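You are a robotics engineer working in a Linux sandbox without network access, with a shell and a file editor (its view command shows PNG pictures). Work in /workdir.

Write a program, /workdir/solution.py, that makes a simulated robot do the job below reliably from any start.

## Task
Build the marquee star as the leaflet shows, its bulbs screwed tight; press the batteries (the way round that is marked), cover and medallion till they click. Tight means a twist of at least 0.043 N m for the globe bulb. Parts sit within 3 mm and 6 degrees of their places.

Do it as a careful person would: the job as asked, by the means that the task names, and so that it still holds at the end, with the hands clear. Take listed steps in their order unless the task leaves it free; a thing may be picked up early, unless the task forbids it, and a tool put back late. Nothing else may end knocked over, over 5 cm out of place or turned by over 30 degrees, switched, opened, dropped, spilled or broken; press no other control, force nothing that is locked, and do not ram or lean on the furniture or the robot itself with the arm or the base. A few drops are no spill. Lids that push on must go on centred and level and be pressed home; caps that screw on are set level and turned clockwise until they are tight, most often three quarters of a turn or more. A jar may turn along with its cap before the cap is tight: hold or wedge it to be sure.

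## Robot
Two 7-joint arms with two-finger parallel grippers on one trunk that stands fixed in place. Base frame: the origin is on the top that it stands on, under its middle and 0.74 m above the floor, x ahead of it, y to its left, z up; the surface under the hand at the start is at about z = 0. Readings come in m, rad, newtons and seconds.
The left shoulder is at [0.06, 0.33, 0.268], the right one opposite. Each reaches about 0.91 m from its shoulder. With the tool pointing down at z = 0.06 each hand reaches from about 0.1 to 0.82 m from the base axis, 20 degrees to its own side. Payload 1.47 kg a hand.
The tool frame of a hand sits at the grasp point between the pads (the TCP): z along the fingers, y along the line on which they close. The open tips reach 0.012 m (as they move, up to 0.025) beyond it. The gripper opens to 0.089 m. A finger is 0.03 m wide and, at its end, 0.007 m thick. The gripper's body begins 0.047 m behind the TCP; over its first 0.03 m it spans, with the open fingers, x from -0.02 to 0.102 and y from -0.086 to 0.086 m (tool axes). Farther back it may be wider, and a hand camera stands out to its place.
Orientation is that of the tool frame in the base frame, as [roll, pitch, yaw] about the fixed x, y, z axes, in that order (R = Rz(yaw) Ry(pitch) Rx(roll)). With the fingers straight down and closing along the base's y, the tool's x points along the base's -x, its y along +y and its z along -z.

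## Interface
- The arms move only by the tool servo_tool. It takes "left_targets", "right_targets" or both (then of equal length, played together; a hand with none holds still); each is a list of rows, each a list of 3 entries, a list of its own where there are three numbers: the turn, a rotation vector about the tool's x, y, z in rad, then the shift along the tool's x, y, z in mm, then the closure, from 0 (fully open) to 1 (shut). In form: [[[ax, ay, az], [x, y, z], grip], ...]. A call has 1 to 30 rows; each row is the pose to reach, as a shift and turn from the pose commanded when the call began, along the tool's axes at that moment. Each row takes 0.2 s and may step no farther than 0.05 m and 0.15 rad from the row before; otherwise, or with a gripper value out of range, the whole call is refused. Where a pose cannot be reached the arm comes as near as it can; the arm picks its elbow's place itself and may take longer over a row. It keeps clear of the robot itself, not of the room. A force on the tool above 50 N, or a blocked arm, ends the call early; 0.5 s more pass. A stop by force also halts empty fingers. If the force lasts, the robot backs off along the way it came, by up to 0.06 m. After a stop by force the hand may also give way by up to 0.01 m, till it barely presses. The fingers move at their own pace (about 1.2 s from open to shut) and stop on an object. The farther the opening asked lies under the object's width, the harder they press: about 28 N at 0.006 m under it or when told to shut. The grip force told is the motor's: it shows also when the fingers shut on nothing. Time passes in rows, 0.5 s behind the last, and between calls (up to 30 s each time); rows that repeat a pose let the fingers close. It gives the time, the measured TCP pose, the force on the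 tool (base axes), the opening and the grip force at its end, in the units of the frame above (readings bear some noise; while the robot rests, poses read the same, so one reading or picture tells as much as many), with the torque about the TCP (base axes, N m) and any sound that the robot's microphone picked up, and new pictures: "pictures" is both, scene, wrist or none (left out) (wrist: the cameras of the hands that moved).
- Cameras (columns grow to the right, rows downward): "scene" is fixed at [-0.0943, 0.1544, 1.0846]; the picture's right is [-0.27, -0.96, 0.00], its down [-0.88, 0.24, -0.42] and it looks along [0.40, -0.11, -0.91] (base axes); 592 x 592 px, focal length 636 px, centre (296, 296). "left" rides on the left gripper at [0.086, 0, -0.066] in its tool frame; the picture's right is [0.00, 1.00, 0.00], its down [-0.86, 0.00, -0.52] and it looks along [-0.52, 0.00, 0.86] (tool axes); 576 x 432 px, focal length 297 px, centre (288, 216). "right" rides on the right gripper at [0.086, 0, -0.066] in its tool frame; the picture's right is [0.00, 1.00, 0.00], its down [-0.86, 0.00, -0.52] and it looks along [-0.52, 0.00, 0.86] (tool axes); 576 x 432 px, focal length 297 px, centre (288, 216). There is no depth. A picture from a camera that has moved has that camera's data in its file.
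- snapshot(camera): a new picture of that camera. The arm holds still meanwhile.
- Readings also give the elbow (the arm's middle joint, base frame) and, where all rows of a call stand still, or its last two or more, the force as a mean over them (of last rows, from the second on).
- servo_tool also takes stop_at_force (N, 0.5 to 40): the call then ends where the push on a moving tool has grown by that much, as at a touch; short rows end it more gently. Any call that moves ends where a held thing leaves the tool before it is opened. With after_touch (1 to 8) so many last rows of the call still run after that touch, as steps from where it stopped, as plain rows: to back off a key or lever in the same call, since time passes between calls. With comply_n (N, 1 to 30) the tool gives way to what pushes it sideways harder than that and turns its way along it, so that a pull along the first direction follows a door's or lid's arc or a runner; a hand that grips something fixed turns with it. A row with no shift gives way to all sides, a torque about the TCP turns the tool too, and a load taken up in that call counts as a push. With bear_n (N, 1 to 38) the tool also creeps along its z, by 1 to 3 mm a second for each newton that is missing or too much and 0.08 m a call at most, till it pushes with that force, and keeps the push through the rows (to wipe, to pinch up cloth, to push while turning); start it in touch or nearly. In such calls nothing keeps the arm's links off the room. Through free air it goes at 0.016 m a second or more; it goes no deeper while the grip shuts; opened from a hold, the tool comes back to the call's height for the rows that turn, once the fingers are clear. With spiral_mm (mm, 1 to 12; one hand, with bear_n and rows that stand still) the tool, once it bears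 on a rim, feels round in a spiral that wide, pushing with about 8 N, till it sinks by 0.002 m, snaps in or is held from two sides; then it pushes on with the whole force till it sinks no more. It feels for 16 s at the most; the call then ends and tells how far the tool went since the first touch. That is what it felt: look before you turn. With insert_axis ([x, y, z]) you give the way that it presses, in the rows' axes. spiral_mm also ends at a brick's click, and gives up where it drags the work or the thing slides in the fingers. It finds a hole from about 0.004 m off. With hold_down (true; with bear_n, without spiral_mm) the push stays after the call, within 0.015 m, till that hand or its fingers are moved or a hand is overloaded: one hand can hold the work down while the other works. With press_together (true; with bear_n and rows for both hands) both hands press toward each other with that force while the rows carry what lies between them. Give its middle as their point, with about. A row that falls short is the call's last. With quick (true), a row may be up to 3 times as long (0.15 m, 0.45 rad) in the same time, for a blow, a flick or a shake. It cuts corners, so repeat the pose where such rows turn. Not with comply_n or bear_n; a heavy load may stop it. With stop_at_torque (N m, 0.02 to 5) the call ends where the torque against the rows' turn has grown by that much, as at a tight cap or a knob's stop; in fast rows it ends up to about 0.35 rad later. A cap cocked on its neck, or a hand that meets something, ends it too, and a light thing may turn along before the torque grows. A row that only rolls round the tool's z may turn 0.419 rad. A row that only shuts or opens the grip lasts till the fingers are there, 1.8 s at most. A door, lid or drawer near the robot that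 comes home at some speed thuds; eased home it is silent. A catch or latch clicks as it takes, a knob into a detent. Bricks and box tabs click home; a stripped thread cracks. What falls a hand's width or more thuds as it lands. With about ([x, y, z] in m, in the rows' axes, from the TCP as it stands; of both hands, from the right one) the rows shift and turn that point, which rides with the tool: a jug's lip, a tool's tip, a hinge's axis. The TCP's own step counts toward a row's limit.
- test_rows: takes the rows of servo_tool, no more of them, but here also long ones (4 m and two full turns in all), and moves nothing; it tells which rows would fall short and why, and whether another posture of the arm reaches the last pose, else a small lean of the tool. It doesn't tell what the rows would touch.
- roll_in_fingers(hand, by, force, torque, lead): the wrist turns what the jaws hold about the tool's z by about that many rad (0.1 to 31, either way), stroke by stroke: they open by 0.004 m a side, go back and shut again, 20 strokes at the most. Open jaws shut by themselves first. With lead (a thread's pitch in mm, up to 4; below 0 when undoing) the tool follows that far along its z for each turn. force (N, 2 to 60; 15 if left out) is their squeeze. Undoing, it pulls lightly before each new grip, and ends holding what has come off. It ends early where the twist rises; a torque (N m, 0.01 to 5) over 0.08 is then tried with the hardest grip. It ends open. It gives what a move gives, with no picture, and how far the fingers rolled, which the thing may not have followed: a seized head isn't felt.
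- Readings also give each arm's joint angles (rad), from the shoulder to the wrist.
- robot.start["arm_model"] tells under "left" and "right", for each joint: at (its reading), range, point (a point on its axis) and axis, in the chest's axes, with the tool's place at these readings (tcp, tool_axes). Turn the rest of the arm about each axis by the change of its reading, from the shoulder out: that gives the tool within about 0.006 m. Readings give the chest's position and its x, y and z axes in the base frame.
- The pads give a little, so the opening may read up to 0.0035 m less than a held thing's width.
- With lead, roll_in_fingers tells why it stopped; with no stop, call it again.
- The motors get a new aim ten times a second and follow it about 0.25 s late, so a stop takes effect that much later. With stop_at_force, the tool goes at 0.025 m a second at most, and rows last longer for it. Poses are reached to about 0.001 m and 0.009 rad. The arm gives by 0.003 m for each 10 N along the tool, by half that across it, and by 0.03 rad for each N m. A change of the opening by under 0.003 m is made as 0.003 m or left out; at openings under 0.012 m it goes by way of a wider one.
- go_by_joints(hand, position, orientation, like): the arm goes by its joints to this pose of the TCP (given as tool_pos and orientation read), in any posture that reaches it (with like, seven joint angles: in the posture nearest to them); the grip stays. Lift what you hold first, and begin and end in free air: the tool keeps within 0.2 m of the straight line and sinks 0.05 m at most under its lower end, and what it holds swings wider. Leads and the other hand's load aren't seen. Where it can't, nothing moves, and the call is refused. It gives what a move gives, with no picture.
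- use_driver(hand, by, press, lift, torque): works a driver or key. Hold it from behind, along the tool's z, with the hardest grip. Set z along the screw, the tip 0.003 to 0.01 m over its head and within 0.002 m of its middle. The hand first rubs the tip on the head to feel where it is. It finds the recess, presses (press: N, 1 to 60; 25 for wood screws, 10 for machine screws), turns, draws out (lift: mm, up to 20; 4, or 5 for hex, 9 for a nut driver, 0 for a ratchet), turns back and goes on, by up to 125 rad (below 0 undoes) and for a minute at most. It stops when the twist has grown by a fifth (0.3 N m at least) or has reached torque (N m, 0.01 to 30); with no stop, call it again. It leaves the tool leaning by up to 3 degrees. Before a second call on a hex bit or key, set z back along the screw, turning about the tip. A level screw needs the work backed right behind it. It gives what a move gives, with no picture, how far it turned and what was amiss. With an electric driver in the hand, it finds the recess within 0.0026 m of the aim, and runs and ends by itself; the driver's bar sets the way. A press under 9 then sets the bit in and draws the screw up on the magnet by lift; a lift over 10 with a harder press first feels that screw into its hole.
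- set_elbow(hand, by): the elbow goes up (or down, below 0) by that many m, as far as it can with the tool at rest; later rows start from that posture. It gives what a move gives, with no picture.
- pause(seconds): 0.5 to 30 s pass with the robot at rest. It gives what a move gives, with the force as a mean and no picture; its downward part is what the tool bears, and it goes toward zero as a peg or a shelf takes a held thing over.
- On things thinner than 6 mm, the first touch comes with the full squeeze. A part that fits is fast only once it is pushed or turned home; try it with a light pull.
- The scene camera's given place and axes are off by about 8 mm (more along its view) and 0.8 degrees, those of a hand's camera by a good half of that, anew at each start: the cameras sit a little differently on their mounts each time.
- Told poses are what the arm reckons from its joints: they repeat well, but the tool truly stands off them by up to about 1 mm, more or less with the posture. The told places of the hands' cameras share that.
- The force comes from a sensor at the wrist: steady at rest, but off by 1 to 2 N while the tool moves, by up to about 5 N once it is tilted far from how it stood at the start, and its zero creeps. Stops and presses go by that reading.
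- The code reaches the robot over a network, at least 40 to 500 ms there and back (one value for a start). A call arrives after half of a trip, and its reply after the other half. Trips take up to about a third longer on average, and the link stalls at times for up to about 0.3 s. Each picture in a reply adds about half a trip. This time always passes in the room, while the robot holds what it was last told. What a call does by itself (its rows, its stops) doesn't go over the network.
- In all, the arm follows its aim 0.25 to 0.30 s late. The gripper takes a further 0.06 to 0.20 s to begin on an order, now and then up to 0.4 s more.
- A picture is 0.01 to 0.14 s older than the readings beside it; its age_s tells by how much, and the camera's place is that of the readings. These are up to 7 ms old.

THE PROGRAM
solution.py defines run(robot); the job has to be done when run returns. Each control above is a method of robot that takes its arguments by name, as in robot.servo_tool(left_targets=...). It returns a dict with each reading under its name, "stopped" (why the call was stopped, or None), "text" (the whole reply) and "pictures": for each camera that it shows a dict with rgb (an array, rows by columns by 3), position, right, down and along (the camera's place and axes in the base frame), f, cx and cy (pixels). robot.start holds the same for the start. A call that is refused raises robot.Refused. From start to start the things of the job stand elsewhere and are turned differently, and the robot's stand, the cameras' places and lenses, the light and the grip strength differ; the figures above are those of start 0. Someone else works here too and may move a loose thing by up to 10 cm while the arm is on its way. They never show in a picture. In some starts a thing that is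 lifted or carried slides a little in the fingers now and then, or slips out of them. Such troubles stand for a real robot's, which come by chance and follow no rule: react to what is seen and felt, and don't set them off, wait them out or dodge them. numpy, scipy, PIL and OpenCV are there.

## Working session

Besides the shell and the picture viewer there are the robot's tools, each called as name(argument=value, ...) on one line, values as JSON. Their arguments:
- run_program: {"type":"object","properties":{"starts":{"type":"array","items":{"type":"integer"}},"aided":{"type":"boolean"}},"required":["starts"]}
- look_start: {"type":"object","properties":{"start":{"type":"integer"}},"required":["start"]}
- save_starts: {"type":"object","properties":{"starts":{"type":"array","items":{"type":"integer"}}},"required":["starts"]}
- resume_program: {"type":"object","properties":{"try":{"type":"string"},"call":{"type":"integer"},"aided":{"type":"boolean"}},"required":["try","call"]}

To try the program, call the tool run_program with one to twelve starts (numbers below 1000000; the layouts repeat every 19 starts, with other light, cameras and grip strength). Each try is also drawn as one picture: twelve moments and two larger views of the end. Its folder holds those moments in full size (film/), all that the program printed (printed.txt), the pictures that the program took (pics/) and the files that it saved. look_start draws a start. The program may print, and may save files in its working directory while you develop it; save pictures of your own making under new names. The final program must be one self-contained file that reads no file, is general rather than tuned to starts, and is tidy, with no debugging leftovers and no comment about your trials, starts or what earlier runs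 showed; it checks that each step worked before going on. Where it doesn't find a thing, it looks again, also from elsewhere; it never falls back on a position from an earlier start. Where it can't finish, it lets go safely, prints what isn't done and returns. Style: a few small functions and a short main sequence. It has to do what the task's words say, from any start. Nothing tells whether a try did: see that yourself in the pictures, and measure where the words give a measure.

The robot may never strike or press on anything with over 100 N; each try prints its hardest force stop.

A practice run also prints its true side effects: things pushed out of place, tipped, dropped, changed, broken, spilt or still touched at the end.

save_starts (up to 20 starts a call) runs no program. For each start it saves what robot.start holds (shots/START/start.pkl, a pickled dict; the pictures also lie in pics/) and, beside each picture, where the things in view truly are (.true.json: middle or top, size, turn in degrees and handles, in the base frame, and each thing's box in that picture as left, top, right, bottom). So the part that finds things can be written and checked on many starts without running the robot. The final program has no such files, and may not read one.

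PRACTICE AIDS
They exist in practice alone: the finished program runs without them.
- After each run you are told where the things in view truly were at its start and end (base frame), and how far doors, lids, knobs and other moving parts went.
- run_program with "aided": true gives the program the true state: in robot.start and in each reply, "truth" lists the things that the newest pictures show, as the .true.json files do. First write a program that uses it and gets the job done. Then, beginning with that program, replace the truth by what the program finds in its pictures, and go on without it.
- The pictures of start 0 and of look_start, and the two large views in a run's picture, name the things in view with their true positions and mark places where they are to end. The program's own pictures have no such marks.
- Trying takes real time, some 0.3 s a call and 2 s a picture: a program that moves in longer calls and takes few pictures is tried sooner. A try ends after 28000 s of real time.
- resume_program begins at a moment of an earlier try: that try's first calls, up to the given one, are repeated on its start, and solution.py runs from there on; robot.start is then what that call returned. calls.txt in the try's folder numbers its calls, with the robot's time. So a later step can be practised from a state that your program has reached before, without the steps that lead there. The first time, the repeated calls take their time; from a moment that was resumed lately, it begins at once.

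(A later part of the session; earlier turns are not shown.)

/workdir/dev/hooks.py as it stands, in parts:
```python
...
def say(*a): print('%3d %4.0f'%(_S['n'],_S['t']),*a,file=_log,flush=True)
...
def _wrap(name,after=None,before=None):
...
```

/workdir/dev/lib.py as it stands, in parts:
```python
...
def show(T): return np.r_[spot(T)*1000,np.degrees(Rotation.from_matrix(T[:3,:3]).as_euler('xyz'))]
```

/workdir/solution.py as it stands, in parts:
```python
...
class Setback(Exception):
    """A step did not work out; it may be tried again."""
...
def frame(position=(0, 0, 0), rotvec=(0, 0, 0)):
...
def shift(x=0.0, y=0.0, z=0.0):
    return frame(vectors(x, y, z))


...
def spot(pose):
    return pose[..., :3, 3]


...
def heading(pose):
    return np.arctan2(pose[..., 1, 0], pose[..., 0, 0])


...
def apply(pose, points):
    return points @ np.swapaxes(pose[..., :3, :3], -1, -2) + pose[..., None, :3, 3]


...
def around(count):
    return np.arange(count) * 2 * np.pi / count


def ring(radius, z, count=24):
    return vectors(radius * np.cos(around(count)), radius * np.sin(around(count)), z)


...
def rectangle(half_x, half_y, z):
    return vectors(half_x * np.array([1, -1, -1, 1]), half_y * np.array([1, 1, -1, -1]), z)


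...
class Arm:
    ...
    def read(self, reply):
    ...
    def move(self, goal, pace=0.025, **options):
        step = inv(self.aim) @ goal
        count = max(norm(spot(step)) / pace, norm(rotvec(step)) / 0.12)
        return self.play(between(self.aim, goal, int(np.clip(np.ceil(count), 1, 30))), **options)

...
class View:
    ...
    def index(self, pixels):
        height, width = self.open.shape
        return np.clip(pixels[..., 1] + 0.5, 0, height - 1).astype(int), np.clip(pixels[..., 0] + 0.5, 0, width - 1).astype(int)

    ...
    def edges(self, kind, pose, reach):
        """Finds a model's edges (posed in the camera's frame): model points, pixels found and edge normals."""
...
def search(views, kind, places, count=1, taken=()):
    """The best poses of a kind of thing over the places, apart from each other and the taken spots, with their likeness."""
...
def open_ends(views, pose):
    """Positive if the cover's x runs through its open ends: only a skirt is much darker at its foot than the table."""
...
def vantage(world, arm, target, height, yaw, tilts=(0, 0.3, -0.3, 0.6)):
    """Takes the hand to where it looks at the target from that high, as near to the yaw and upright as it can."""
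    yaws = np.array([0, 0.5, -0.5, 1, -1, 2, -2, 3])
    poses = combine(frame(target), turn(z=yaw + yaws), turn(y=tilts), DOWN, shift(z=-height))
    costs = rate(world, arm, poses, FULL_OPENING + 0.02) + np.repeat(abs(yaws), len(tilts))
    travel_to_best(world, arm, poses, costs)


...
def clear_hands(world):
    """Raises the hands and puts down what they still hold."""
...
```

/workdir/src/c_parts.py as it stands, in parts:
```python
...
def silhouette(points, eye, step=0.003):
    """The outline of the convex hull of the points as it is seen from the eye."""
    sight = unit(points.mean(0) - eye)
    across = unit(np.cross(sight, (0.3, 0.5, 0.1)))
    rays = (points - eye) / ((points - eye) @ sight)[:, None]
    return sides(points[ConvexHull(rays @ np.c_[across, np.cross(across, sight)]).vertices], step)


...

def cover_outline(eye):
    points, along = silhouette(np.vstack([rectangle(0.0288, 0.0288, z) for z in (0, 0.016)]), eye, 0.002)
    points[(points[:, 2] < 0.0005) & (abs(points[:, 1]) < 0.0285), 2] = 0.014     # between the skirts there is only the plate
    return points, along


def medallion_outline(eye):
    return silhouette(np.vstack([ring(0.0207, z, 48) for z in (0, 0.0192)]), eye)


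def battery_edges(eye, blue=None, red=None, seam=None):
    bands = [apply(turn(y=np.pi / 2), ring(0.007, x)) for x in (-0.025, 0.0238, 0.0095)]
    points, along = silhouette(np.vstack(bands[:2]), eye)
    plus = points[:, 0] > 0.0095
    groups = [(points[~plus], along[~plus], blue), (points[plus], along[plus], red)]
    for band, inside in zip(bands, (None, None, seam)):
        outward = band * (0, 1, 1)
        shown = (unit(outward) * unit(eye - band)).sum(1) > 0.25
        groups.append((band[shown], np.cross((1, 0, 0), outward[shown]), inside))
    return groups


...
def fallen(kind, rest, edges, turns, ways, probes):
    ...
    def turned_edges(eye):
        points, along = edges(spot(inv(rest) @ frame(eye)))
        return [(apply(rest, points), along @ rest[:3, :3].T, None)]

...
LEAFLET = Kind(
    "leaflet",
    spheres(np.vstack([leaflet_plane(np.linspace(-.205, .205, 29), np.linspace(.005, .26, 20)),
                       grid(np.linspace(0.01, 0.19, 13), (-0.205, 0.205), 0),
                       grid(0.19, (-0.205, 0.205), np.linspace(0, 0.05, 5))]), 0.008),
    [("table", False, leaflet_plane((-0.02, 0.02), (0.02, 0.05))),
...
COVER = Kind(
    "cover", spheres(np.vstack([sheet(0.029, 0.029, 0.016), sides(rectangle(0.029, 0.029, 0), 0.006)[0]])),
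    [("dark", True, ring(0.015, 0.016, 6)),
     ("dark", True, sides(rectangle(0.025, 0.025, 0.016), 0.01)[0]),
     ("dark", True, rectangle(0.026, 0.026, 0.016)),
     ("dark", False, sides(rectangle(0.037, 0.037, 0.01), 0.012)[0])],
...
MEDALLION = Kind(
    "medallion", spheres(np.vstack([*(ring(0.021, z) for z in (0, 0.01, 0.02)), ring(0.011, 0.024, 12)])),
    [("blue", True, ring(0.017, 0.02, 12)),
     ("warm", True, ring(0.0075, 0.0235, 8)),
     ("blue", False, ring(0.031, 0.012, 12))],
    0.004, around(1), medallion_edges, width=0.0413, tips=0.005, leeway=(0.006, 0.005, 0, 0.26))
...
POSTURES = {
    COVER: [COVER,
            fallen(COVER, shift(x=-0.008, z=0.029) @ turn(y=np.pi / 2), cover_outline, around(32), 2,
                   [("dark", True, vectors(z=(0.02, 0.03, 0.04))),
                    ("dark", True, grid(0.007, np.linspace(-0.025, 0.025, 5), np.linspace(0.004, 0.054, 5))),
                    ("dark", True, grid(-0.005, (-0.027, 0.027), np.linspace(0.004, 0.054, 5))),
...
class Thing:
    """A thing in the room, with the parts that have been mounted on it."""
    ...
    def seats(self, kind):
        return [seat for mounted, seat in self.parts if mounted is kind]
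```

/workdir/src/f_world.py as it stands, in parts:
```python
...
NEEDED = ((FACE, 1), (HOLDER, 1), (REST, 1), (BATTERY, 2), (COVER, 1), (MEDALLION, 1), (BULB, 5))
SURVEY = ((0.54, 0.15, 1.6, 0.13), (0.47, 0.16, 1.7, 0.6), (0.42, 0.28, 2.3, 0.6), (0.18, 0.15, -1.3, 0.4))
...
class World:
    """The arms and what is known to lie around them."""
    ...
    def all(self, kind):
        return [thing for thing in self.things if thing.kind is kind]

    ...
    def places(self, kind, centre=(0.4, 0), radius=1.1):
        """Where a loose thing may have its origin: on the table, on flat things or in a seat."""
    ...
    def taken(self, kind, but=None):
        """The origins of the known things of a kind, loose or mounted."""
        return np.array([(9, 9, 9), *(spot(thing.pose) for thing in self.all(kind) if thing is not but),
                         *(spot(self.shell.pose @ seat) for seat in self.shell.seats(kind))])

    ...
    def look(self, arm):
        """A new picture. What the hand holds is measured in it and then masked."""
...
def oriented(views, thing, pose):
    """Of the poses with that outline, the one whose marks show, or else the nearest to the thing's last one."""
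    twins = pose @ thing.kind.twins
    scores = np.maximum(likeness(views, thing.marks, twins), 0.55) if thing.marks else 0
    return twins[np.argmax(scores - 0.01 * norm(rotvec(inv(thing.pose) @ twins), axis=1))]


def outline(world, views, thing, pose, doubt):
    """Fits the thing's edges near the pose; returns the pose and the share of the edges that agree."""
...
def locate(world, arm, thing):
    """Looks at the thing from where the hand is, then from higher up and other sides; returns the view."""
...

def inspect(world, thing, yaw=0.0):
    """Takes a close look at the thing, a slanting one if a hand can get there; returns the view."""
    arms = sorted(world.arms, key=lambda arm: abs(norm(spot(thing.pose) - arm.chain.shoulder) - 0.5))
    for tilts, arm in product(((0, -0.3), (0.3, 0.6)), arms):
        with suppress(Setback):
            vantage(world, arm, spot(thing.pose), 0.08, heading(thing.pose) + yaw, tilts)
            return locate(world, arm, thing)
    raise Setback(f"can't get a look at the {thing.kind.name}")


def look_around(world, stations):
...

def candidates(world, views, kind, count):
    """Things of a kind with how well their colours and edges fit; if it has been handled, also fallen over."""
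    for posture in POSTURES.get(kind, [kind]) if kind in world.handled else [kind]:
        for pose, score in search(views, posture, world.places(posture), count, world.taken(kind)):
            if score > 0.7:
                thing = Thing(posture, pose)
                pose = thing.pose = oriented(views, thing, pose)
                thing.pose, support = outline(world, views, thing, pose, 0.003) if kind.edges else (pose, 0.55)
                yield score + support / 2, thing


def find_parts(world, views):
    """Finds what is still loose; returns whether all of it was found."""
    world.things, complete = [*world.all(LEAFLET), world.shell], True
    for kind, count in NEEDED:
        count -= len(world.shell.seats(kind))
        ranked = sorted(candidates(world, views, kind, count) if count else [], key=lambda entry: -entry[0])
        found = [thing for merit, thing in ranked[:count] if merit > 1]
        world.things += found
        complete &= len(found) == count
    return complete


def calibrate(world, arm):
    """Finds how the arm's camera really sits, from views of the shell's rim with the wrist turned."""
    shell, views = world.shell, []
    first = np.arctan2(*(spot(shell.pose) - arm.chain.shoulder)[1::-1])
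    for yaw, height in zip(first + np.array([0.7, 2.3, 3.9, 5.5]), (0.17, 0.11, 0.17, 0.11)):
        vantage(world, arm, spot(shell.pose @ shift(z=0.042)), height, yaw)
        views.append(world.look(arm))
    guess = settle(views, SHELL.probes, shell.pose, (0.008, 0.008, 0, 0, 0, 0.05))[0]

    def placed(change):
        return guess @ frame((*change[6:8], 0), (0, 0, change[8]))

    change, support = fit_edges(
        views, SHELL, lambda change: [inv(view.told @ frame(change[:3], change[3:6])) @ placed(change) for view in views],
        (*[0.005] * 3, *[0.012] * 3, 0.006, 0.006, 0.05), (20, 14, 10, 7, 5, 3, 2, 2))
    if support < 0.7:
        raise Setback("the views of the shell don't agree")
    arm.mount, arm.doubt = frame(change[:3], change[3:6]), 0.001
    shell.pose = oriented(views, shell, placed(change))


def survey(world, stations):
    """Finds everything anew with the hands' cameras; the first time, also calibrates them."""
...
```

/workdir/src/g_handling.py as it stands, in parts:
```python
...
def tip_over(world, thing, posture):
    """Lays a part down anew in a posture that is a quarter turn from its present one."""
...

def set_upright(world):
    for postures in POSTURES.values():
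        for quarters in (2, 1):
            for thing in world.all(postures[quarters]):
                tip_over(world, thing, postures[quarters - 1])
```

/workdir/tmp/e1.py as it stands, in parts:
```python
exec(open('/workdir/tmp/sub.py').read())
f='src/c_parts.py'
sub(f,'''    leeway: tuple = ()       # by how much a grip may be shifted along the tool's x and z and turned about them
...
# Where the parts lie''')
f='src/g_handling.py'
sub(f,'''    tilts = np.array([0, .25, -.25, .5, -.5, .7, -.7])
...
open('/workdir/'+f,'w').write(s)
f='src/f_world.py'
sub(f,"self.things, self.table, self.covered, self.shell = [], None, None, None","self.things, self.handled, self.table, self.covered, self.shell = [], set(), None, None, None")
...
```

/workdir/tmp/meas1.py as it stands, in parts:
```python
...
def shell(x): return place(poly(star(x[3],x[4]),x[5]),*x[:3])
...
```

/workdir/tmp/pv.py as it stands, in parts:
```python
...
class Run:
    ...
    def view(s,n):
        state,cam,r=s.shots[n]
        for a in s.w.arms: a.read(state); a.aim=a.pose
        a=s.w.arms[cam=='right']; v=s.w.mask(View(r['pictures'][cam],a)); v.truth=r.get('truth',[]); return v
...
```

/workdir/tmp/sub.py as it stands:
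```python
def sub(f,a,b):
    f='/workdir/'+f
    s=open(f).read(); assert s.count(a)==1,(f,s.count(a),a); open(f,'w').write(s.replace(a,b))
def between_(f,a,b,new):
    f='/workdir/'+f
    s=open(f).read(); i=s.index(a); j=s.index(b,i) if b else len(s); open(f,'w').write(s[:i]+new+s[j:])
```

```bash
cd /workdir && cat > tmp/e2.py <<'E'
exec(open('/workdir/tmp/sub.py').read())
f='src/c_parts.py'
between_(f,"def cover_outline(eye):","def battery_edges(",'''def cover_outline(eye):
    points, along = silhouette(np.vstack([rectangle(0.0288, 0.0288, z) for z in (0, 0.016)]), eye, 0.002)
    points[(points[:, 2] < 0.0005) & (abs(points[:, 1]) < 0.0285), 2] = 0.014     # between the skirts there is only the plate
    return points, along, (1, -1.5, 0.5)


def medallion_outline(eye):
    return *silhouette(np.vstack([ring(0.0207, z, 48) for z in (0, 0.0192)]), eye), (0.3, -1.3, 1)


''')
sub(f,'''        points, along = edges(spot(inv(rest) @ frame(eye)))
        return [(apply(rest, points), along @ rest[:3, :3].T, None)]''','''        points, along, inside = edges(spot(inv(rest) @ frame(eye)))
        return [(apply(rest, points), along @ rest[:3, :3].T, inside)]''')
f='src/f_world.py'
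sub(f,'''def inspect(world, thing, yaw=0.0):
    """Takes a close look at the thing, a slanting one if a hand can get there; returns the view."""
    arms = sorted(world.arms, key=lambda arm: abs(norm(spot(thing.pose) - arm.chain.shoulder) - 0.5))
    for tilts, arm in product(((0, -0.3), (0.3, 0.6)), arms):
        with suppress(Setback):
            vantage(world, arm, spot(thing.pose), 0.08, heading(thing.pose) + yaw, tilts)
            return locate(world, arm, thing)
    raise Setback(f"can't get a look at the {thing.kind.name}")
''','''def go_close(world, thing, yaw):
    """Takes a hand close to the thing, for a slanting view if it can get there; returns the arm."""
    arms = sorted(world.arms, key=lambda arm: abs(norm(spot(thing.pose) - arm.chain.shoulder) - 0.5))
    for tilts, arm in product(((0, -0.3), (0.3, 0.6)), arms):
        with suppress(Setback):
            vantage(world, arm, spot(thing.pose @ shift(z=thing.kind.rest[2, 3])), 0.08, heading(thing.pose) + yaw, tilts)
            return arm
    raise Setback(f"can't get a look at the {thing.kind.name}")


def inspect(world, thing, yaw=0.0):
    return locate(world, go_close(world, thing, yaw), thing)
''')
between_(f,"def candidates(","def calibrate",'''def candidates(world, views, kind, count):
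    """Things of a kind with how well their colours and edges fit; if it has been handled, also fallen over."""
    for posture in POSTURES.get(kind, [kind]) if kind in world.handled else [kind]:
        for pose, score in search(views, posture, world.places(posture), count, world.taken(kind)):
            if score > 0.7:
                thing = Thing(posture, pose)
                pose = thing.pose = oriented(views, thing, pose)
                thing.pose, support = outline(world, views, thing, pose, 0.003) if kind.edges else (pose, 0.55)
                yield score + support / 2, thing


def find_best(world, views, kind, count):
    ranked = sorted(candidates(world, views, kind, count) if count else [], key=lambda entry: -entry[0])
    return [thing for merit, thing in ranked[:count] if merit > 1]


def find_parts(world, views):
    """Finds what is still loose; returns whether all of it was found."""
    world.things, complete = [*world.all(LEAFLET), world.shell], True
    for kind, count in NEEDED:
        count -= len(world.shell.seats(kind))
        found = find_best(world, views, kind, count)
        world.things += found
        complete &= len(found) == count
    return complete


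def examine(world, thing, kind):
    """Tells from close by which way up a part of that kind lies."""
    views = [world.look(go_close(world, thing, yaw)) for yaw in around(4)]
    world.things.remove(thing)
    world.things += find_best(world, views, kind, 1) or [thing]


''')
f='src/g_handling.py'
between_(f,"def set_upright(world):",None,'''def set_upright(world):
    """Looks at the parts that may have fallen over, and turns them the right way up."""
    for kind in world.handled & POSTURES.keys():
        postures = POSTURES[kind]
        for thing in [thing for thing in world.things if thing.kind in postures]:
            examine(world, thing, kind)
        for posture, better in ((postures[2], postures[1]), (postures[1], kind)):
            for thing in world.all(posture):
                tip_over(world, thing, better)


''')
E
python tmp/e2.py && cat > dev/flip.py <<'E'
# dev only: lays the cover and the medallion in each posture, then lets the program set them upright
for _n in ('tip_over','examine'): _wrap(_n,None,lambda *a,_n=_n:say('==',_n))
_cand=candidates
def candidates(w,v,k,c):
    for m,th in _cand(w,v,k,c):
        if k in POSTURES and k in w.handled: say('   cand',k.name,POSTURES[k].index(th.kind),'%.2f'%m,show(th.pose)[[0,1,2,5]])
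        yield m,th
def _one(w,k): return [t for t in w.things if t.kind.name==k.name][0]
def _run(robot):
    w=World(robot)
    for arm in w.arms: arm.move(shift(z=max(0,0.36-spot(arm.pose)[2]))@arm.pose)
    survey(w,SURVEY)
    for k in (COVER,MEDALLION):
      try:
        P=POSTURES[k]; w.handled={k}
        th=_one(w,k); examine(w,th,k); th=_one(w,k)
        if k is COVER:
            for yaw in around(4):
                if open_ends([inspect(w,th,yaw)],th.pose)>0.015: break
        th.kind=replace(k,tilt=1.1,ways=2 if k is COVER else 12)
        tip_over(w,th,P[1]); say('STATE',k.name,1,show(_one(w,k).pose)); keep=_one(w,k).pose
        look_around(w,SURVEY)
        examine(w,_one(w,k),k); th=_one(w,k); say('FOUND',P.index(th.kind),show(th.pose))
        w.things[w.things.index(th)]=th=Thing(replace(P[1],rest=P[1].rest@inv(P[2].rest),tips=0.005),keep)
        tip_over(w,th,replace(P[2],rest=np.eye(4))); th=_one(w,k); th.kind=P[2]; say('STATE',k.name,2,show(th.pose))
        survey(w,SURVEY); set_upright(w); th=_one(w,k); say('STATE',k.name,P.index(th.kind),show(th.pose))
        examine(w,th,k)
      except Setback as e:
        say('FAILED',e); clear_hands(w); survey(w,SURVEY)
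E
python dev/build.py dev/hooks.py dev/flip.py && python -c "import ast;ast.parse(open('solution.py').read())"
```

```text
(no output)
```

run_program(starts=[0,5], aided=true)

```text
start 0: the program ran to its end; ended at 790 s after 438 calls; force stops 0; side effects: none; picture: runs/028_start0/film.png
truly, at the start (base frame, m): star shell middle [0.345, 0.17, 0.021], turned -90.0 degrees; star face middle [0.335, 0.465, 0.01], turned -175.0 degrees; battery middle [0.171, -0.027, 0.011], turned -110.0 degrees; battery middle [0.215, -0.043, 0.011], turned 70.0 degrees; battery cover middle [0.249, -0.186, 0.008], turned 22.0 degrees; globe bulb middle [0.477, -0.29, 0.016], turned -126.0 degrees; globe bulb middle [0.108, -0.165, 0.016], turned -127.0 degrees; globe bulb middle [0.29, -0.367, 0.016], turned -95.0 degrees; globe bulb middle [0.381, 0.025, 0.022], turned 111.0 degrees; globe bulb middle [0.175, -0.326, 0.016], turned -114.0 degrees; medallion middle [0.597, -0.133, 0.013], turned 59.0 degrees; leaflet middle [0.632, 0.203, 0.133], turned -83.0 degrees; bulb holder middle [0.382, -0.105, 0.01], turned -90.0 degrees; battery rest middle [0.193, -0.035, 0.004], turned -110.0 degrees
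truly, at the end (base frame, m): star shell middle [0.345, 0.17, 0.021], turned -90.0 degrees; star face middle [0.335, 0.465, 0.01], turned -175.0 degrees; battery middle [0.171, -0.027, 0.011], turned -110.0 degrees; battery middle [0.215, -0.043, 0.011], turned 70.0 degrees; battery cover middle [0.12, 0.504, 0.029], turned 90.0 degrees; globe bulb middle [0.477, -0.29, 0.016], turned -126.0 degrees; globe bulb middle [0.108, -0.165, 0.016], turned -127.0 degrees; globe bulb middle [0.29, -0.367, 0.016], turned -95.0 degrees; globe bulb middle [0.381, 0.025, 0.022], turned 111.0 degrees; globe bulb middle [0.175, -0.326, 0.016], turned -114.0 degrees; medallion middle [0.54, -0.21, 0.013], turned -100.0 degrees; bulb holder middle [0.382, -0.105, 0.01], turned -90.0 degrees; battery rest middle [0.193, -0.035, 0.004], turned -110.0 degrees; leaflet middle [0.632, 0.203, 0.133], turned -83.0 degrees

start 5: the program ran to its end; ended at 741 s after 521 calls; force stops 0; side effects: none; picture: runs/028_start5/film.png
truly, at the start (base frame, m): star shell middle [0.307, 0.229, 0.021], turned -105.0 degrees; star face middle [0.26, 0.598, 0.01], turned -114.0 degrees; battery middle [0.176, -0.024, 0.011], turned -57.0 degrees; battery middle [0.214, 0.002, 0.011], turned 123.0 degrees; battery cover middle [0.057, 0.195, 0.008], turned -103.0 degrees; globe bulb middle [0.337, -0.308, 0.016], turned 17.0 degrees; globe bulb middle [0.431, -0.124, 0.016], turned -134.0 degrees; globe bulb middle [0.456, -0.205, 0.016], turned 63.0 degrees; globe bulb middle [0.192, -0.236, 0.016], turned -85.0 degrees; globe bulb middle [0.108, -0.124, 0.016], turned -158.0 degrees; medallion middle [0.087, -0.009, 0.013], turned -12.0 degrees; leaflet middle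 [0.582, 0.245, 0.133], turned -87.0 degrees; bulb holder middle [0.332, -0.055, 0.01], turned -90.0 degrees; battery rest middle [0.195, -0.011, 0.004], turned -57.0 degrees
truly, at the end (base frame, m): star shell middle [0.307, 0.229, 0.021], turned -105.0 degrees; star face middle [0.26, 0.598, 0.01], turned -114.0 degrees; battery middle [0.176, -0.024, 0.011], turned -57.0 degrees; battery middle [0.214, 0.002, 0.011], turned 123.0 degrees; battery cover middle [0.6, -0.24, 0.029], turned -46.0 degrees; globe bulb middle [0.337, -0.308, 0.016], turned 17.0 degrees; globe bulb middle [0.431, -0.124, 0.016], turned -134.0 degrees; globe bulb middle [0.456, -0.205, 0.016], turned 63.0 degrees; globe bulb middle [0.192, -0.236, 0.016], turned -85.0 degrees; globe bulb middle [0.108, -0.124, 0.016], turned -158.0 degrees; medallion middle [0.122, 0.089, 0.021], turned 90.0 degrees
```

```bash
cd /workdir && grep -v "== \(survey\|inspect\|clear\)" runs/028_start0/dev.txt | cut -c1-190 | grep -v "cand.* 0\.[0-9][0-9] \[" | head -90
```

```text
 40   51 calibrated right 0.99 [332. 170.   0.   0.   0.   0.]
 55   73 calibrated left 0.98 [332.  170.    0.    0.    0.    0.3]
 55   73 parts True leaflet 536 196 0; shell 332 170 0; face 333 476 0; holder 381 -105 0; battery rest 192 -35 0; battery 171 -28 11; battery 214 -44 11; cover 248 -186 0; medallion 596 -13
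 55   73 == examine
 69  113    cand cover 0 1.46 [ 249.1 -186.3    0.    22. ]
 69  113    cand cover 2 1.16 [ 249.2 -186.2    0.    22.3]
 74  120   see cover True sup 0.91 [ 249.1 -186.3    0.     0.     0.    22.1] moved 0.0 err 0/0/0
 74  120 == tip_over
 74  120 choose inf cover [ 249.1 -186.3    0. ] ('left', 'tilt 52') 0.3s
 80  127   see cover True sup 0.73 [ 249.1 -185.4    0.     0.     0.    22.1] moved 0.9 err 1/0/0
 80  127 choose inf cover [ 249.1 -185.4    0. ] ('left', 'tilt 52') 0.3s
 84  132   see cover True sup 0.43 [ 250.2 -185.8    0.     0.     0.    21.8] moved 1.2 err 1/0/-0
 85  134   gripped w 57.6
 94  152     l {'stop_at_force': 3} z 39.8 w 57.6 F -0.3 0.1 1.1 Tz 0.04 q7 0.08 row 11 (left hand): the force on the tool changed by as much as was asked; 
 94  152   lower: over seat 2.1 off [ 0.2  0.7  2.1  0.1 -0.1 -0.1] aim-pose [-0.3 -0.3 -0.3 -0.1  0.1  0.1]
 96  156 STATE cover 1 [120.2 510.7   2.1   0.    0.   89.9]
122  188 == examine
138  208    cand cover 1 1.15 [120.1 504.3   0.   90.8]
138  208 FOUND 1 [120.1 504.3   0.    0.    0.   90.8]
138  208 == tip_over
138  208 choose inf cover [120.2 510.7   2.1] None 0.5s
138  208 == shift_one
138  208 choose inf cover [120.2 510.7   2.1] None 0.5s
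142  216   see cover True sup 0.43 [120.5 504.6   2.1   0.    0.   90. ] moved 6.1 err 1/-19/0
142  216 choose inf cover [120.5 504.6   2.1] None 0.4s
142  216 == shift_one
142  216 choose inf cover [120.5 504.6   2.1] None 0.4s
145  219   see cover True sup 0.42 [120.4 504.5   2.1   0.    0.   90.1] moved 0.2 err 1/-19/0
145  219 choose inf cover [120.4 504.5   2.1] None 0.5s
145  219 == shift_one
145  219 choose inf cover [120.4 504.5   2.1] None 0.4s
148  222   see cover True sup 0.40 [120.5 504.4   2.1   0.    0.   89.4] moved 0.4 err 1/-19/-1
148  222 SETBACK in tip_over : no hand can take the cover to its place
148  222 FAILED no hand can take the cover to its place
175  261    cand cover 0 1.01 [622.5 791.1   0.   89.5]
175  261 parts True leaflet 536 196 0; shell 334 168 0; face 333 476 0; holder 381 -105 0; battery rest 192 -35 0; battery 214 -43 11; battery 171 -28 11; cover 622 791 0; medallion 596 -133
175  261 == examine
187  306    cand medallion 0 1.46 [ 596.5 -133.4    0.    -0. ]
187  306 == tip_over
187  306 choose inf medallion [ 596.5 -133.4    0. ] ('right', 'tilt 52') 0.6s
193  315   see medallion True sup 0.88 [ 596.8 -133.5    0.     0.     0.    -0. ] moved 0.3 err 0/-0/0
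193  315 choose inf medallion [ 596.8 -133.5    0. ] ('right', 'tilt 52') 0.6s
198  321   see medallion True sup 0.89 [ 596.8 -133.6    0.     0.     0.    -0.1] moved 0.1 err 1/-0/0
199  324   gripped w 41.6
207  339     r {'stop_at_force': 3} z 32.3 w 41.6 F 0.3 0.2 0.6 Tz -0.01 q7 -0.04 row 14 (right hand): the force on the tool changed by as much as was asked;
207  339   lower: over seat -0.3 off [ 0.3  0.4 -0.3  0.1 -0.1  0.1] aim-pose [ 0.3  0.5  0.6  0.2 -0.   0.2]
209  342 STATE medallion 1 [ 390.3 -359.6    0.     0.     0.     0.1]
236  379 == examine
248  392    cand medallion 1 1.33 [ 389.8 -359.8    0.    -0.1]
248  392 FOUND 1 [ 389.8 -359.8    0.     0.     0.    -0.1]
248  392 == tip_over
248  392 choose inf medallion [ 390.3 -359.6    0. ] ('right', 'tilt 27') 0.7s
256  406   see medallion True sup 1.00 [ 389.9 -359.8    0.     0.     0.     0.2] moved 0.4 err 3/-8/0
256  406 choose inf medallion [ 389.9 -359.8    0. ] ('right', 'tilt 27') 0.6s
261  412   see medallion True sup 0.73 [ 389.6 -359.8    0.     0.     0.     0.1] moved 0.3 err 3/-8/0
262  415   gripped w 41.6
265  419 REFUSED go_by_joints right load True room 30 30 self 30 30 q [ 0.4 -0.4 -0.4  2.7  2.7 -0.4  0.5] -> [ 0.5 -0.3 -0.2  2.3  1.4  0.5  1. ]
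266  421 REFUSED go_by_joints right load True room 30 30 self 30 30 q [ 0.5 -0.5 -0.4  2.6  2.7 -0.6  0.5] -> [ 0.5 -0.3 -0.2  2.3  1.4  0.4  1. ]
267  423 REFUSED go_by_joints right load True room 30 30 self 30 30 q [ 0.5 -0.6 -0.4  2.5  2.8 -0.8  0.5] -> [ 0.5 -0.3 -0.3  2.2  1.9 -0.1  1. ]
269  428 REFUSED go_by_joints right load True room 30 30 self 30 30 q [ 0.5 -0.3 -0.3  2.   1.9 -0.2  1. ] -> [ 0.6 -0.  -0.2  1.8  1.   0.5  1.5]
282  481     r {'stop_at_force': 3} z 27.1 w 41.6 F -0.3 0.3 0.8 Tz 0.0 q7 2.60 row 13 (right hand): the force on the tool changed by as much as was asked;
282  481   lower: over seat -1.8 off [-0.1  0.  -1.8 -0.4  0.2  0. ] aim-pose [-0.6 -0.2 -1.1 -0.2  0.2  0.1]
284  484 STATE medallion 2 [ 539.9 -210.    -1.8    0.     0.    90. ]
311  520    cand medallion 2 1.49 [ 539.7 -208.8    0.    -0.9]
311  520 parts False leaflet 536 196 0; shell 334 168 0; face 333 477 0; holder 381 -105 0; battery rest 192 -35 0; battery 171 -28 11; battery 214 -43 11; medallion 540 -209 0; bulb 115 -16
333  573    cand medallion 2 1.46 [ 539.8 -208.8    0.    -2.1]
333  573 parts False leaflet 536 196 0; shell 334 168 0; face 333 476 0; holder 381 -105 0; battery rest 193 -35 0; battery 171 -28 11; battery 214 -43 11; medallion 540 -209 0; bulb 388 29 
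333  573 == examine
345  620    cand medallion 2 1.39 [ 539.9 -208.6    0.     0.4]
345  620 == tip_over
345  620 choose inf medallion [ 539.9 -208.6    0. ] ('right', 'tilt 52') 0.9s
351  631   see medallion True sup 0.80 [ 539.9 -209.     0.     0.     0.    -0.5] moved 0.7 err nan/nan/nan
351  631 choose inf medallion [ 539.9 -209.     0. ] ('right', 'tilt 52') 0.7s
356  638   see medallion True sup 0.33 [ 540.  -208.6    0.     0.     0.    -0.6] moved 0.4 err nan/nan/nan
357  640   gripped w 41.9
365  656     r {'stop_at_force': 3} z 32.2 w 41.9 F 0.7 0.1 0.6 Tz 0.01 q7 -0.03 row 13 (right hand): the force on the tool changed by as much as was asked;
365  656   lower: over seat -0.1 off [ 0.6  0.5 -0.1  0.1  0.   0.2] aim-pose [ 0.5 -0.2  0.5 -0.2 -0.1  0.1]
367  659 == tip_over
367  659 choose inf medallion [ 390.6 -359.5    0.2] ('left', 'tilt 27') 0.6s
375  671   see medallion True sup 0.97 [ 391.8 -362.5    0.2    0.     0.  -180. ] moved 3.2 err 2/-8/0
375  671 choose inf medallion [ 391.8 -362.5    0.2] ('right', 'tilt 27') 0.5s
383  686   see medallion True sup 0.98 [ 392.1 -362.2    0.2    0.     0.  -179.8] moved 0.5 err 2/-8/0
383  686 choose inf medallion [ 392.1 -362.2    0.2] ('right', 'tilt 27') 0.4s
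388  692   see medallion True sup 0.72 [ 392.3 -361.8    0.2    0.     0.  -179.8] moved 0.4 err 2/-8/0
389  694   gripped w 41.6
392  699 REFUSED go_by_joints right load True room 30 30 self 30 30 q [ 0.4 -0.4 -0.4  2.7  2.7 -0.4  0.5] -> [ 0.5 -0.3 -0.2  2.3  1.3  0.5  1. ]
393  701 REFUSED go_by_joints right load True room 30 30 self 30 30 q [ 0.5 -0.5 -0.4  2.6  2.7 -0.6  0.5] -> [ 0.5 -0.4 -0.2  2.3  1.4  0.4  1. ]
394  703 REFUSED go_by_joints right load True room 30 30 self 30 30 q [ 0.5 -0.6 -0.4  2.5  2.8 -0.8  0.5] -> [ 0.5 -0.3 -0.3  2.2  1.9 -0.1  1. ]
396  707 REFUSED go_by_joints right load True room 30 30 self 30 30 q [ 0.6 -0.3 -0.3  2.   1.9 -0.2  1. ] -> [ 0.6 -0.  -0.2  1.8  1.   0.5  1.5]
409  761     r {'stop_at_force': 3} z 28.2 w 41.6 F -0.3 0.2 1.2 Tz 0.0 q7 2.60 row 14 (right hand): the force on the tool changed by as much as was asked;
```

```bash
cd /workdir && tail -n +91 <(grep -v "== \(survey\|inspect\|clear\)" runs/028_start0/dev.txt | grep -v "cand.* 0\.[0-9][0-9] \[") | cut -c1-150; echo; grep -v "== \(survey\|inspect\|clear\)\|REFUSED" runs/028_start5/dev.txt | cut -c1-150 | grep -v "cand.* 0\.[0-9][0-9] \[" | head -70; python - <<'E'
import cv2,glob,numpy as np
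fs=sorted(glob.glob('/workdir/runs/028_start0/v*.jpg'))
print([f[-18:] for f in fs])
ims=[]
for f in fs[1:17]:
    im=cv2.resize(cv2.imread(f),None,fx=.32,fy=.32,interpolation=3); cv2.putText(im,f.split('/')[-1],(5,15),0,.5,(0,255,255),1); ims.append(im)
ims+= [ims[0]*0]*(-len(ims)%4)
cv2.imwrite('/workdir/tmp/m.png',np.vstack([np.hstack(ims[k:k+4]) for k in range(0,len(ims),4)]))
E
```

```text
409  761   lower: over seat -1.5 off [-0.4 -0.2 -1.5 -0.1  0.1  0.1] aim-pose [-0.7 -0.1  0.1 -0.2  0.2 -0.2]
411  763 STATE medallion 0 [ 539.6 -210.2   -1.5    0.     0.   -89.9]
411  763 == examine
430  789    cand medallion 0 1.46 [ 539.6 -210.3    0.    -0. ]
430  789 END real 625 cpu 134

 40   42 calibrated right 0.95 [294.6 232.8   0.    0.    0.  -14.9]
 55   62 calibrated left 1.00 [294.6 231.9   0.    0.    0.  -15.4]
 55   62 parts True leaflet 488 233 0; shell 295 232 0; face 252 604 0; holder 332 -54 0; battery rest 195 -10 0; battery 214 4 11; battery 176 -22 11
 55   62 == examine
 73  106    cand cover 0 1.38 [ 57.9 196.3   0.   77.2]
 73  106    cand cover 2 1.03 [ 60.4 207.1   0.   77. ]
 76  111   see cover True sup 0.88 [ 57.3 196.1   0.    0.    0.   77.2] moved 0.6 err 1/0/0
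 76  111 == tip_over
 76  111 choose inf cover [ 57.3 196.1   0. ] ('left', 'tilt 29') 4.6s
 85  129   see cover True sup 0.95 [ 57.2 194.7   0.    0.    0.   76.7] moved 1.4 err 0/0/-0
 85  129 choose inf cover [ 57.2 194.7   0. ] ('left', 'tilt 29') 4.2s
 90  138   see cover True sup 0.27 [ 57.4 194.7   0.    0.    0.   76.6] moved 0.3 err 1/0/-0
 91  140   gripped w 57.5
 97  154     l {'stop_at_force': 3} z 27.1 w 57.5 F -0.5 -0.1 0.3 Tz 0.08 q7 -2.64 row 12 (left hand): the force on the tool changed by as much as was
 97  154   lower: over seat 0.6 off [-0.   0.5  0.6  0.2 -0.1 -0. ] aim-pose [-0.  -0.1  0.4  0.2 -0.2 -0.2]
 99  156 STATE cover 1 [330.  450.5   0.6   0.    0.   90. ]
125  181 == examine
139  198    cand cover 1 1.12 [330.  450.6   0.   89.1]
139  198 FOUND 1 [330.  450.6   0.    0.    0.   89.1]
139  198 == tip_over
139  198 choose inf cover [330.  450.5   0.6] ('left', 'tilt 50') 7.8s
145  212   see cover True sup 0.55 [330.  450.1   0.6   0.    0.   89.6] moved 0.5 err 1/-20/-0
145  212 choose inf cover [330.  450.1   0.6] ('left', 'tilt 50') 3.2s
150  220   see cover False sup 0.19 [330.  450.1   0.6   0.    0.   89.6] moved 0.0 err 1/-20/-0
151  222   NO GRIP w 66.4
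152  222   see cover True sup 0.50 [330.1 450.1   0.6   0.    0.   89.6] moved 0.1 err 1/-20/-0
152  222 choose inf cover [330.1 450.1   0.6] None 8.9s
152  222 == shift_one
152  222 choose inf cover [330.1 450.1   0.6] ('left', 'tilt 27') 0.2s
156  234   see cover True sup 0.58 [330.4 450.3   0.6   0.    0.   89.6] moved 0.4 err 1/-20/-0
156  234 choose inf cover [330.4 450.3   0.6] ('left', 'tilt 27') 0.2s
161  239   see cover False sup 0.44 [330.4 450.3   0.6   0.    0.   89.6] moved 0.0 err 1/-20/-0
162  240   NO GRIP w 71.6
163  240   see cover True sup 0.59 [330.2 450.1   0.6   0.    0.   89.5] moved 0.3 err 1/-20/-0
163  240 choose inf cover [330.2 450.1   0.6] ('right', 'tilt 27') 0.2s
171  253   see cover True sup 0.55 [330.5 452.1   0.6   0.    0.   89.7] moved 2.1 err 1/-20/-0
171  253 choose inf cover [330.5 452.1   0.6] ('right', 'tilt 27') 0.1s
176  258   see cover True sup 0.55 [330.2 451.3   0.    0.    0.   90.3] moved 1.1 err 0/-21/0
177  261   gripped w 57.5
186  276     r {'stop_at_force': 3} z 42.4 w 57.5 F 0.6 -0.9 0.3 Tz 0.01 q7 1.86 row 13 (right hand): the force on the tool changed by as much as was 
186  276   lower: over seat -0.1 off [ 0.1  0.4 -0.1  0.  -0.  -0. ] aim-pose [-0.3  0.4 -0.2 -0.1 -0.1 -0.2]
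188  278 choose inf cover [ 600.1 -239.6   -0.1] ('right', 'tilt 61') 0.3s
192  281   see cover True sup 0.79 [ 600.4 -239.8   -0.1    0.     0.   -45.7] moved 0.4 err 0/-21/0
192  281 choose inf cover [ 600.4 -239.8   -0.1] ('right', 'tilt 61') 0.2s
197  287   see cover False sup 0.41 [ 600.4 -239.8   -0.1    0.     0.   -45.7] moved 0.0 err 0/-21/0
198  288   NO GRIP w 71.6
199  288   see cover True sup 0.72 [ 600.9 -239.9   -0.1    0.     0.   -45.7] moved 0.5 err 1/-21/0
199  288 choose inf cover [ 600.9 -239.9   -0.1] ('right', 'tilt 38') 0.3s
204  296   see cover False sup 0.12 [ 600.9 -239.9   -0.1    0.     0.   -45.7] moved 0.0 err 1/-21/0
207  298   see cover True sup 0.77 [ 600.5 -239.8   -0.1    0.     0.   -45.8] moved 0.5 err 1/-21/0
207  298 choose inf cover [ 600.5 -239.8   -0.1] ('right', 'tilt 38') 0.3s
210  301   see cover False sup 0.42 [ 600.5 -239.8   -0.1    0.     0.   -45.8] moved 0.0 err 1/-21/0
213  303   see cover True sup 0.81 [ 600.8 -239.8   -0.1    0.     0.   -45.9] moved 0.3 err 1/-21/0
213  303 choose inf cover [ 600.8 -239.8   -0.1] ('right', 'tilt 38') 0.3s
216  306   see cover False sup 0.43 [ 600.8 -239.8   -0.1    0.     0.   -45.9] moved 0.0 err 1/-21/0
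219  308   see cover True sup 0.77 [ 600.6 -239.7   -0.1    0.     0.   -45.8] moved 0.2 err 1/-21/0
219  308 choose inf cover [ 600.6 -239.7   -0.1] ('right', 'tilt 38') 0.3s
222  311   see cover False sup 0.46 [ 600.6 -239.7   -0.1    0.     0.   -45.8] moved 0.0 err 1/-21/0
225  314   see cover True sup 0.58 [ 600.2 -239.9   -0.1    0.     0.   -46.3] moved 0.5 err 0/-21/-0
225  314 choose inf cover [ 600.2 -239.9   -0.1] ('right', 'tilt 38') 0.3s
228  316   see cover False sup 0.30 [ 600.2 -239.9   -0.1    0.     0.   -46.3] moved 0.0 err 0/-21/-0
231  319   see cover True sup 0.73 [ 600.5 -239.5   -0.1    0.     0.   -46. ] moved 0.6 err 1/-21/-0
231  319 choose inf cover [ 600.5 -239.5   -0.1] ('right', 'tilt 38') 0.3s
234  321   see cover False sup 0.45 [ 600.5 -239.5   -0.1    0.     0.   -46. ] moved 0.0 err 1/-21/-0
237  324   see cover True sup 0.77 [ 600.3 -239.8   -0.1    0.     0.   -45.7] moved 0.4 err 0/-21/0
237  324 choose inf cover [ 600.3 -239.8   -0.1] ('right', 'tilt 38') 0.3s
240  326   see cover False sup 0.35 [ 600.3 -239.8   -0.1    0.     0.   -45.7] moved 0.0 err 0/-21/0
243  329   see cover True sup 0.77 [ 600.2 -240.    -0.1    0.     0.   -45.9] moved 0.2 err 0/-21/0
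243  329 choose inf cover [ 600.2 -240.    -0.1] ('right', 'tilt 38') 0.3s
246  332   see cover False sup 0.14 [ 600.2 -240.    -0.1    0.     0.   -45.9] moved 0.0 err 0/-21/0
['rt0/v074_cover.jpg', 'rt0/v080_cover.jpg', 'rt0/v084_cover.jpg', 'rt0/v142_cover.jpg', 'rt0/v145_cover.jpg', 'rt0/v148_cover.jpg', 'v193_medallion.jpg', 'v198_medallion.jpg', 'v256_medallion.jpg', 'v261_medallion.jpg', 'v351_medallion.jpg', 'v356_medallion.jpg', 'v375_medallion.jpg', 'v383_medallion.jpg', 'v388_medallion.jpg']
```

View /workdir/tmp/m.png

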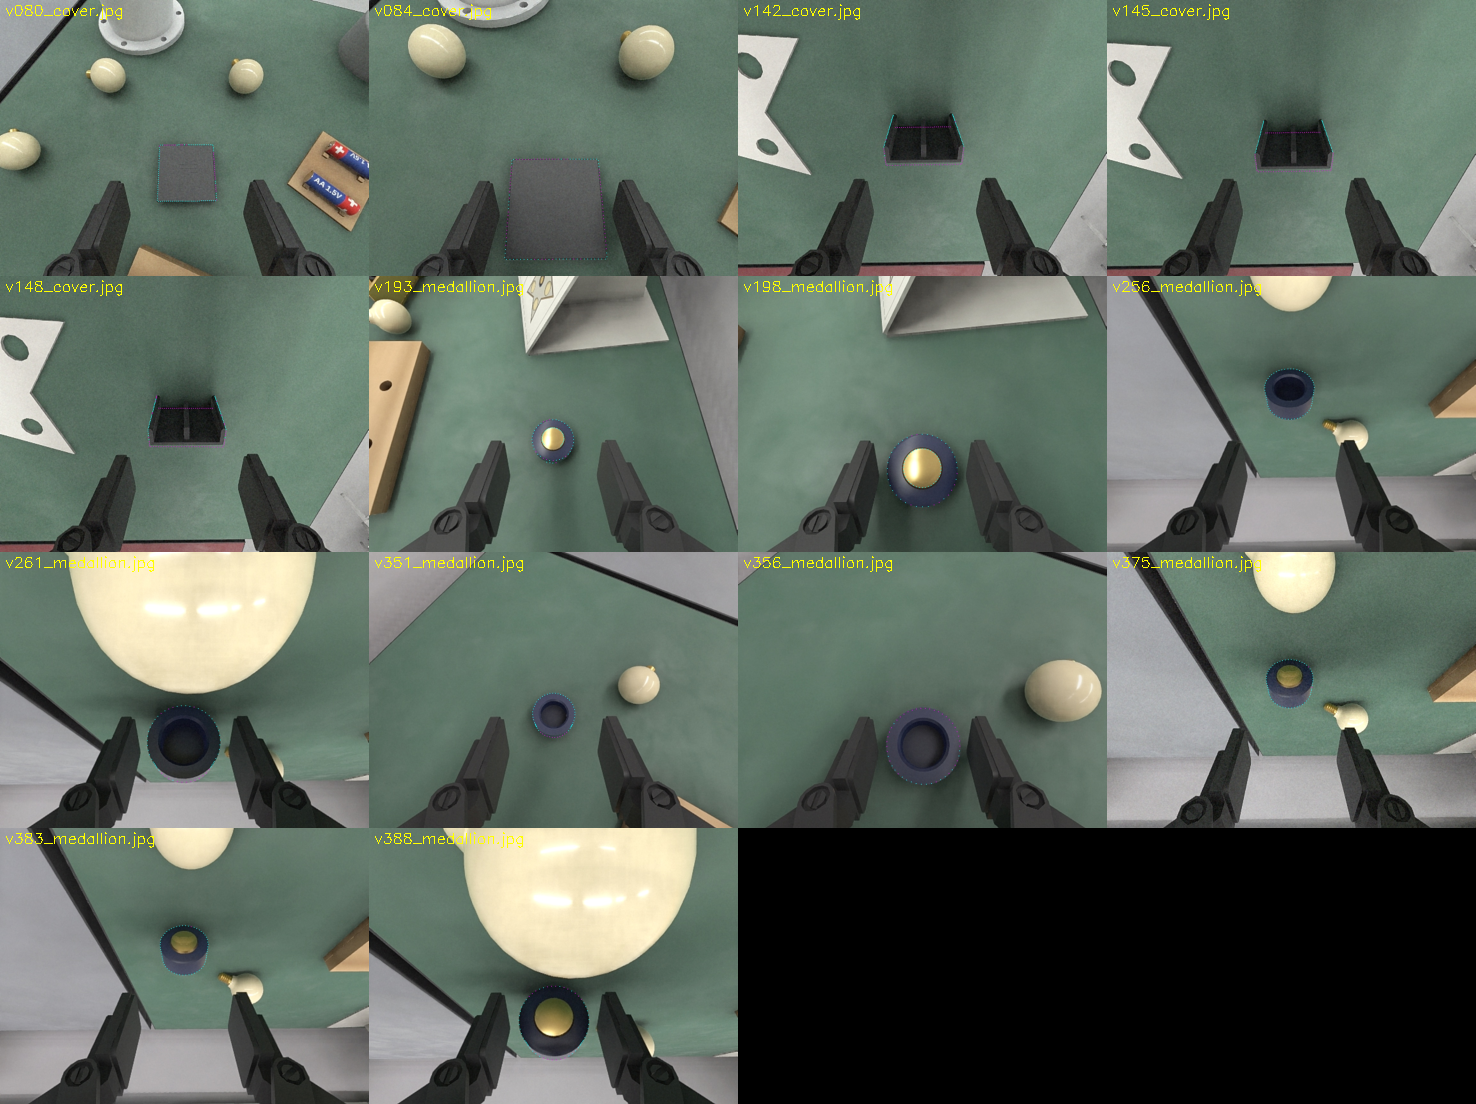

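```bash
cd /workdir && python - <<'E'
import cv2,glob,numpy as np
fs=['/workdir/runs/028_start0/v142_cover.jpg']+[f for f in sorted(glob.glob('/workdir/runs/028_start5/v*cover.jpg')) if any(('v%03d'%n) in f for n in (145,150,161,171,176,192,197,204,210,228,246))]
ims=[]
for f in fs:
    im=cv2.imread(f)[300:790,330:820].copy(); im=(255*(im/255.)**0.75).astype(np.uint8); cv2.putText(im,f.split('/')[-1],(5,15),0,.5,(0,255,255),1); ims.append(im)
ims+= [ims[0]*0]*(-len(ims)%3)
cv2.imwrite('/workdir/tmp/m.png',np.vstack([np.hstack(ims[k:k+3]) for k in range(0,len(ims),3)]))
E
grep -v "== \(survey\|inspect\|clear\)\|REFUSED" runs/028_start5/dev.txt | cut -c1-150 | grep -v "cand.* 0\.[0-9][0-9] \[" | tail -n +71 | grep -v "see cover\|choose inf cover"
```

```text
261  344 == shift_one
270  353   NO GRIP w 71.6
280  365   NO GRIP w 71.6
293  380   NO GRIP w 71.6
303  391   NO GRIP w 71.6
315  404   NO GRIP w 71.6
324  418 == shift_one
327  420 SETBACK in tip_over : no hand can take the cover to its place
327  420 FAILED no hand can take the cover to its place
354  452 parts False leaflet 488 233 0; shell 297 231 0; face 252 603 0; holder 332 -54 0; battery rest 194 -11 0; battery 175 -24 11; battery 213 2 1
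376  507 parts False leaflet 488 233 0; shell 297 231 0; face 252 603 0; holder 332 -55 0; battery rest 194 -11 0; battery 175 -24 11; battery 215 2 1
376  507 == examine
390  549    cand medallion 0 1.36 [86.9 -8.6  0.  -0. ]
390  549 == tip_over
390  549 choose inf medallion [86.9 -8.6  0. ] ('right', 'tilt 63') 0.4s
397  562   see medallion True sup 0.95 [86.4 -7.9  0.   0.   0.  -0.1] moved 0.9 err 1/-1/0
397  562 choose inf medallion [86.4 -7.9  0. ] ('right', 'tilt 63') 0.4s
402  567   see medallion True sup 0.86 [86.4 -7.6  0.   0.   0.  -0.1] moved 0.3 err 2/-0/0
403  569   gripped w 41.6
412  587     r {'stop_at_force': 3} z 35.6 w 41.6 F 0.7 -0.4 0.8 Tz -0.03 q7 0.73 row 13 (right hand): the force on the tool changed by as much as was
412  587   lower: over seat -0.7 off [-0.1  0.2 -0.7  0.2 -0.  -0.3] aim-pose [-0.1 -0.2 -0.1 -0.2  0.  -0.1]
414  589 STATE medallion 1 [119.9  90.2  -0.4   0.    0.   -0.3]
442  621 == examine
458  643    cand medallion 1 1.29 [119.6  90.    0.   -0.3]
458  643 FOUND 1 [119.6  90.    0.    0.    0.   -0.3]
458  643 == tip_over
458  643 choose inf medallion [119.9  90.2  -0.4] None 0.5s
458  643 == shift_one
458  643 choose inf medallion [119.9  90.2  -0.4] None 0.5s
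463  650   see medallion True sup 0.97 [120.   90.1  -0.4   0.    0.   -0.5] moved 0.2 err 2/-9/0
463  650 choose inf medallion [120.   90.1  -0.4] None 0.5s
463  650 == shift_one
463  650 choose inf medallion [120.   90.1  -0.4] None 0.5s
466  653   see medallion True sup 0.97 [119.7  90.   -0.4   0.    0.   -0.4] moved 0.3 err 3/-9/0
466  653 choose inf medallion [119.7  90.   -0.4] None 0.5s
466  653 == shift_one
466  653 choose inf medallion [119.7  90.   -0.4] None 0.5s
469  655   see medallion True sup 0.95 [119.7  90.1  -0.4   0.    0.   -0.1] moved 0.2 err 3/-9/0
469  655 SETBACK in tip_over : no hand can take the medallion to its place
469  655 FAILED no hand can take the medallion to its place
498  690    cand medallion 1 1.11 [118.3  91.9   0.   -1.8]
498  690 parts False leaflet 488 233 0; shell 297 230 0; face 252 604 0; holder 333 -54 0; battery rest 194 -9 0; battery 215 4 11; battery 175 -22 11
520  741    cand medallion 1 1.11 [118.5  90.7   0.   -1.1]
520  741 parts False leaflet 488 233 0; shell 297 230 0; face 252 603 0; holder 332 -54 0; battery rest 194 -10 0; battery 215 2 11; battery 175 -23 1
520  741 END real 646 cpu 209
```

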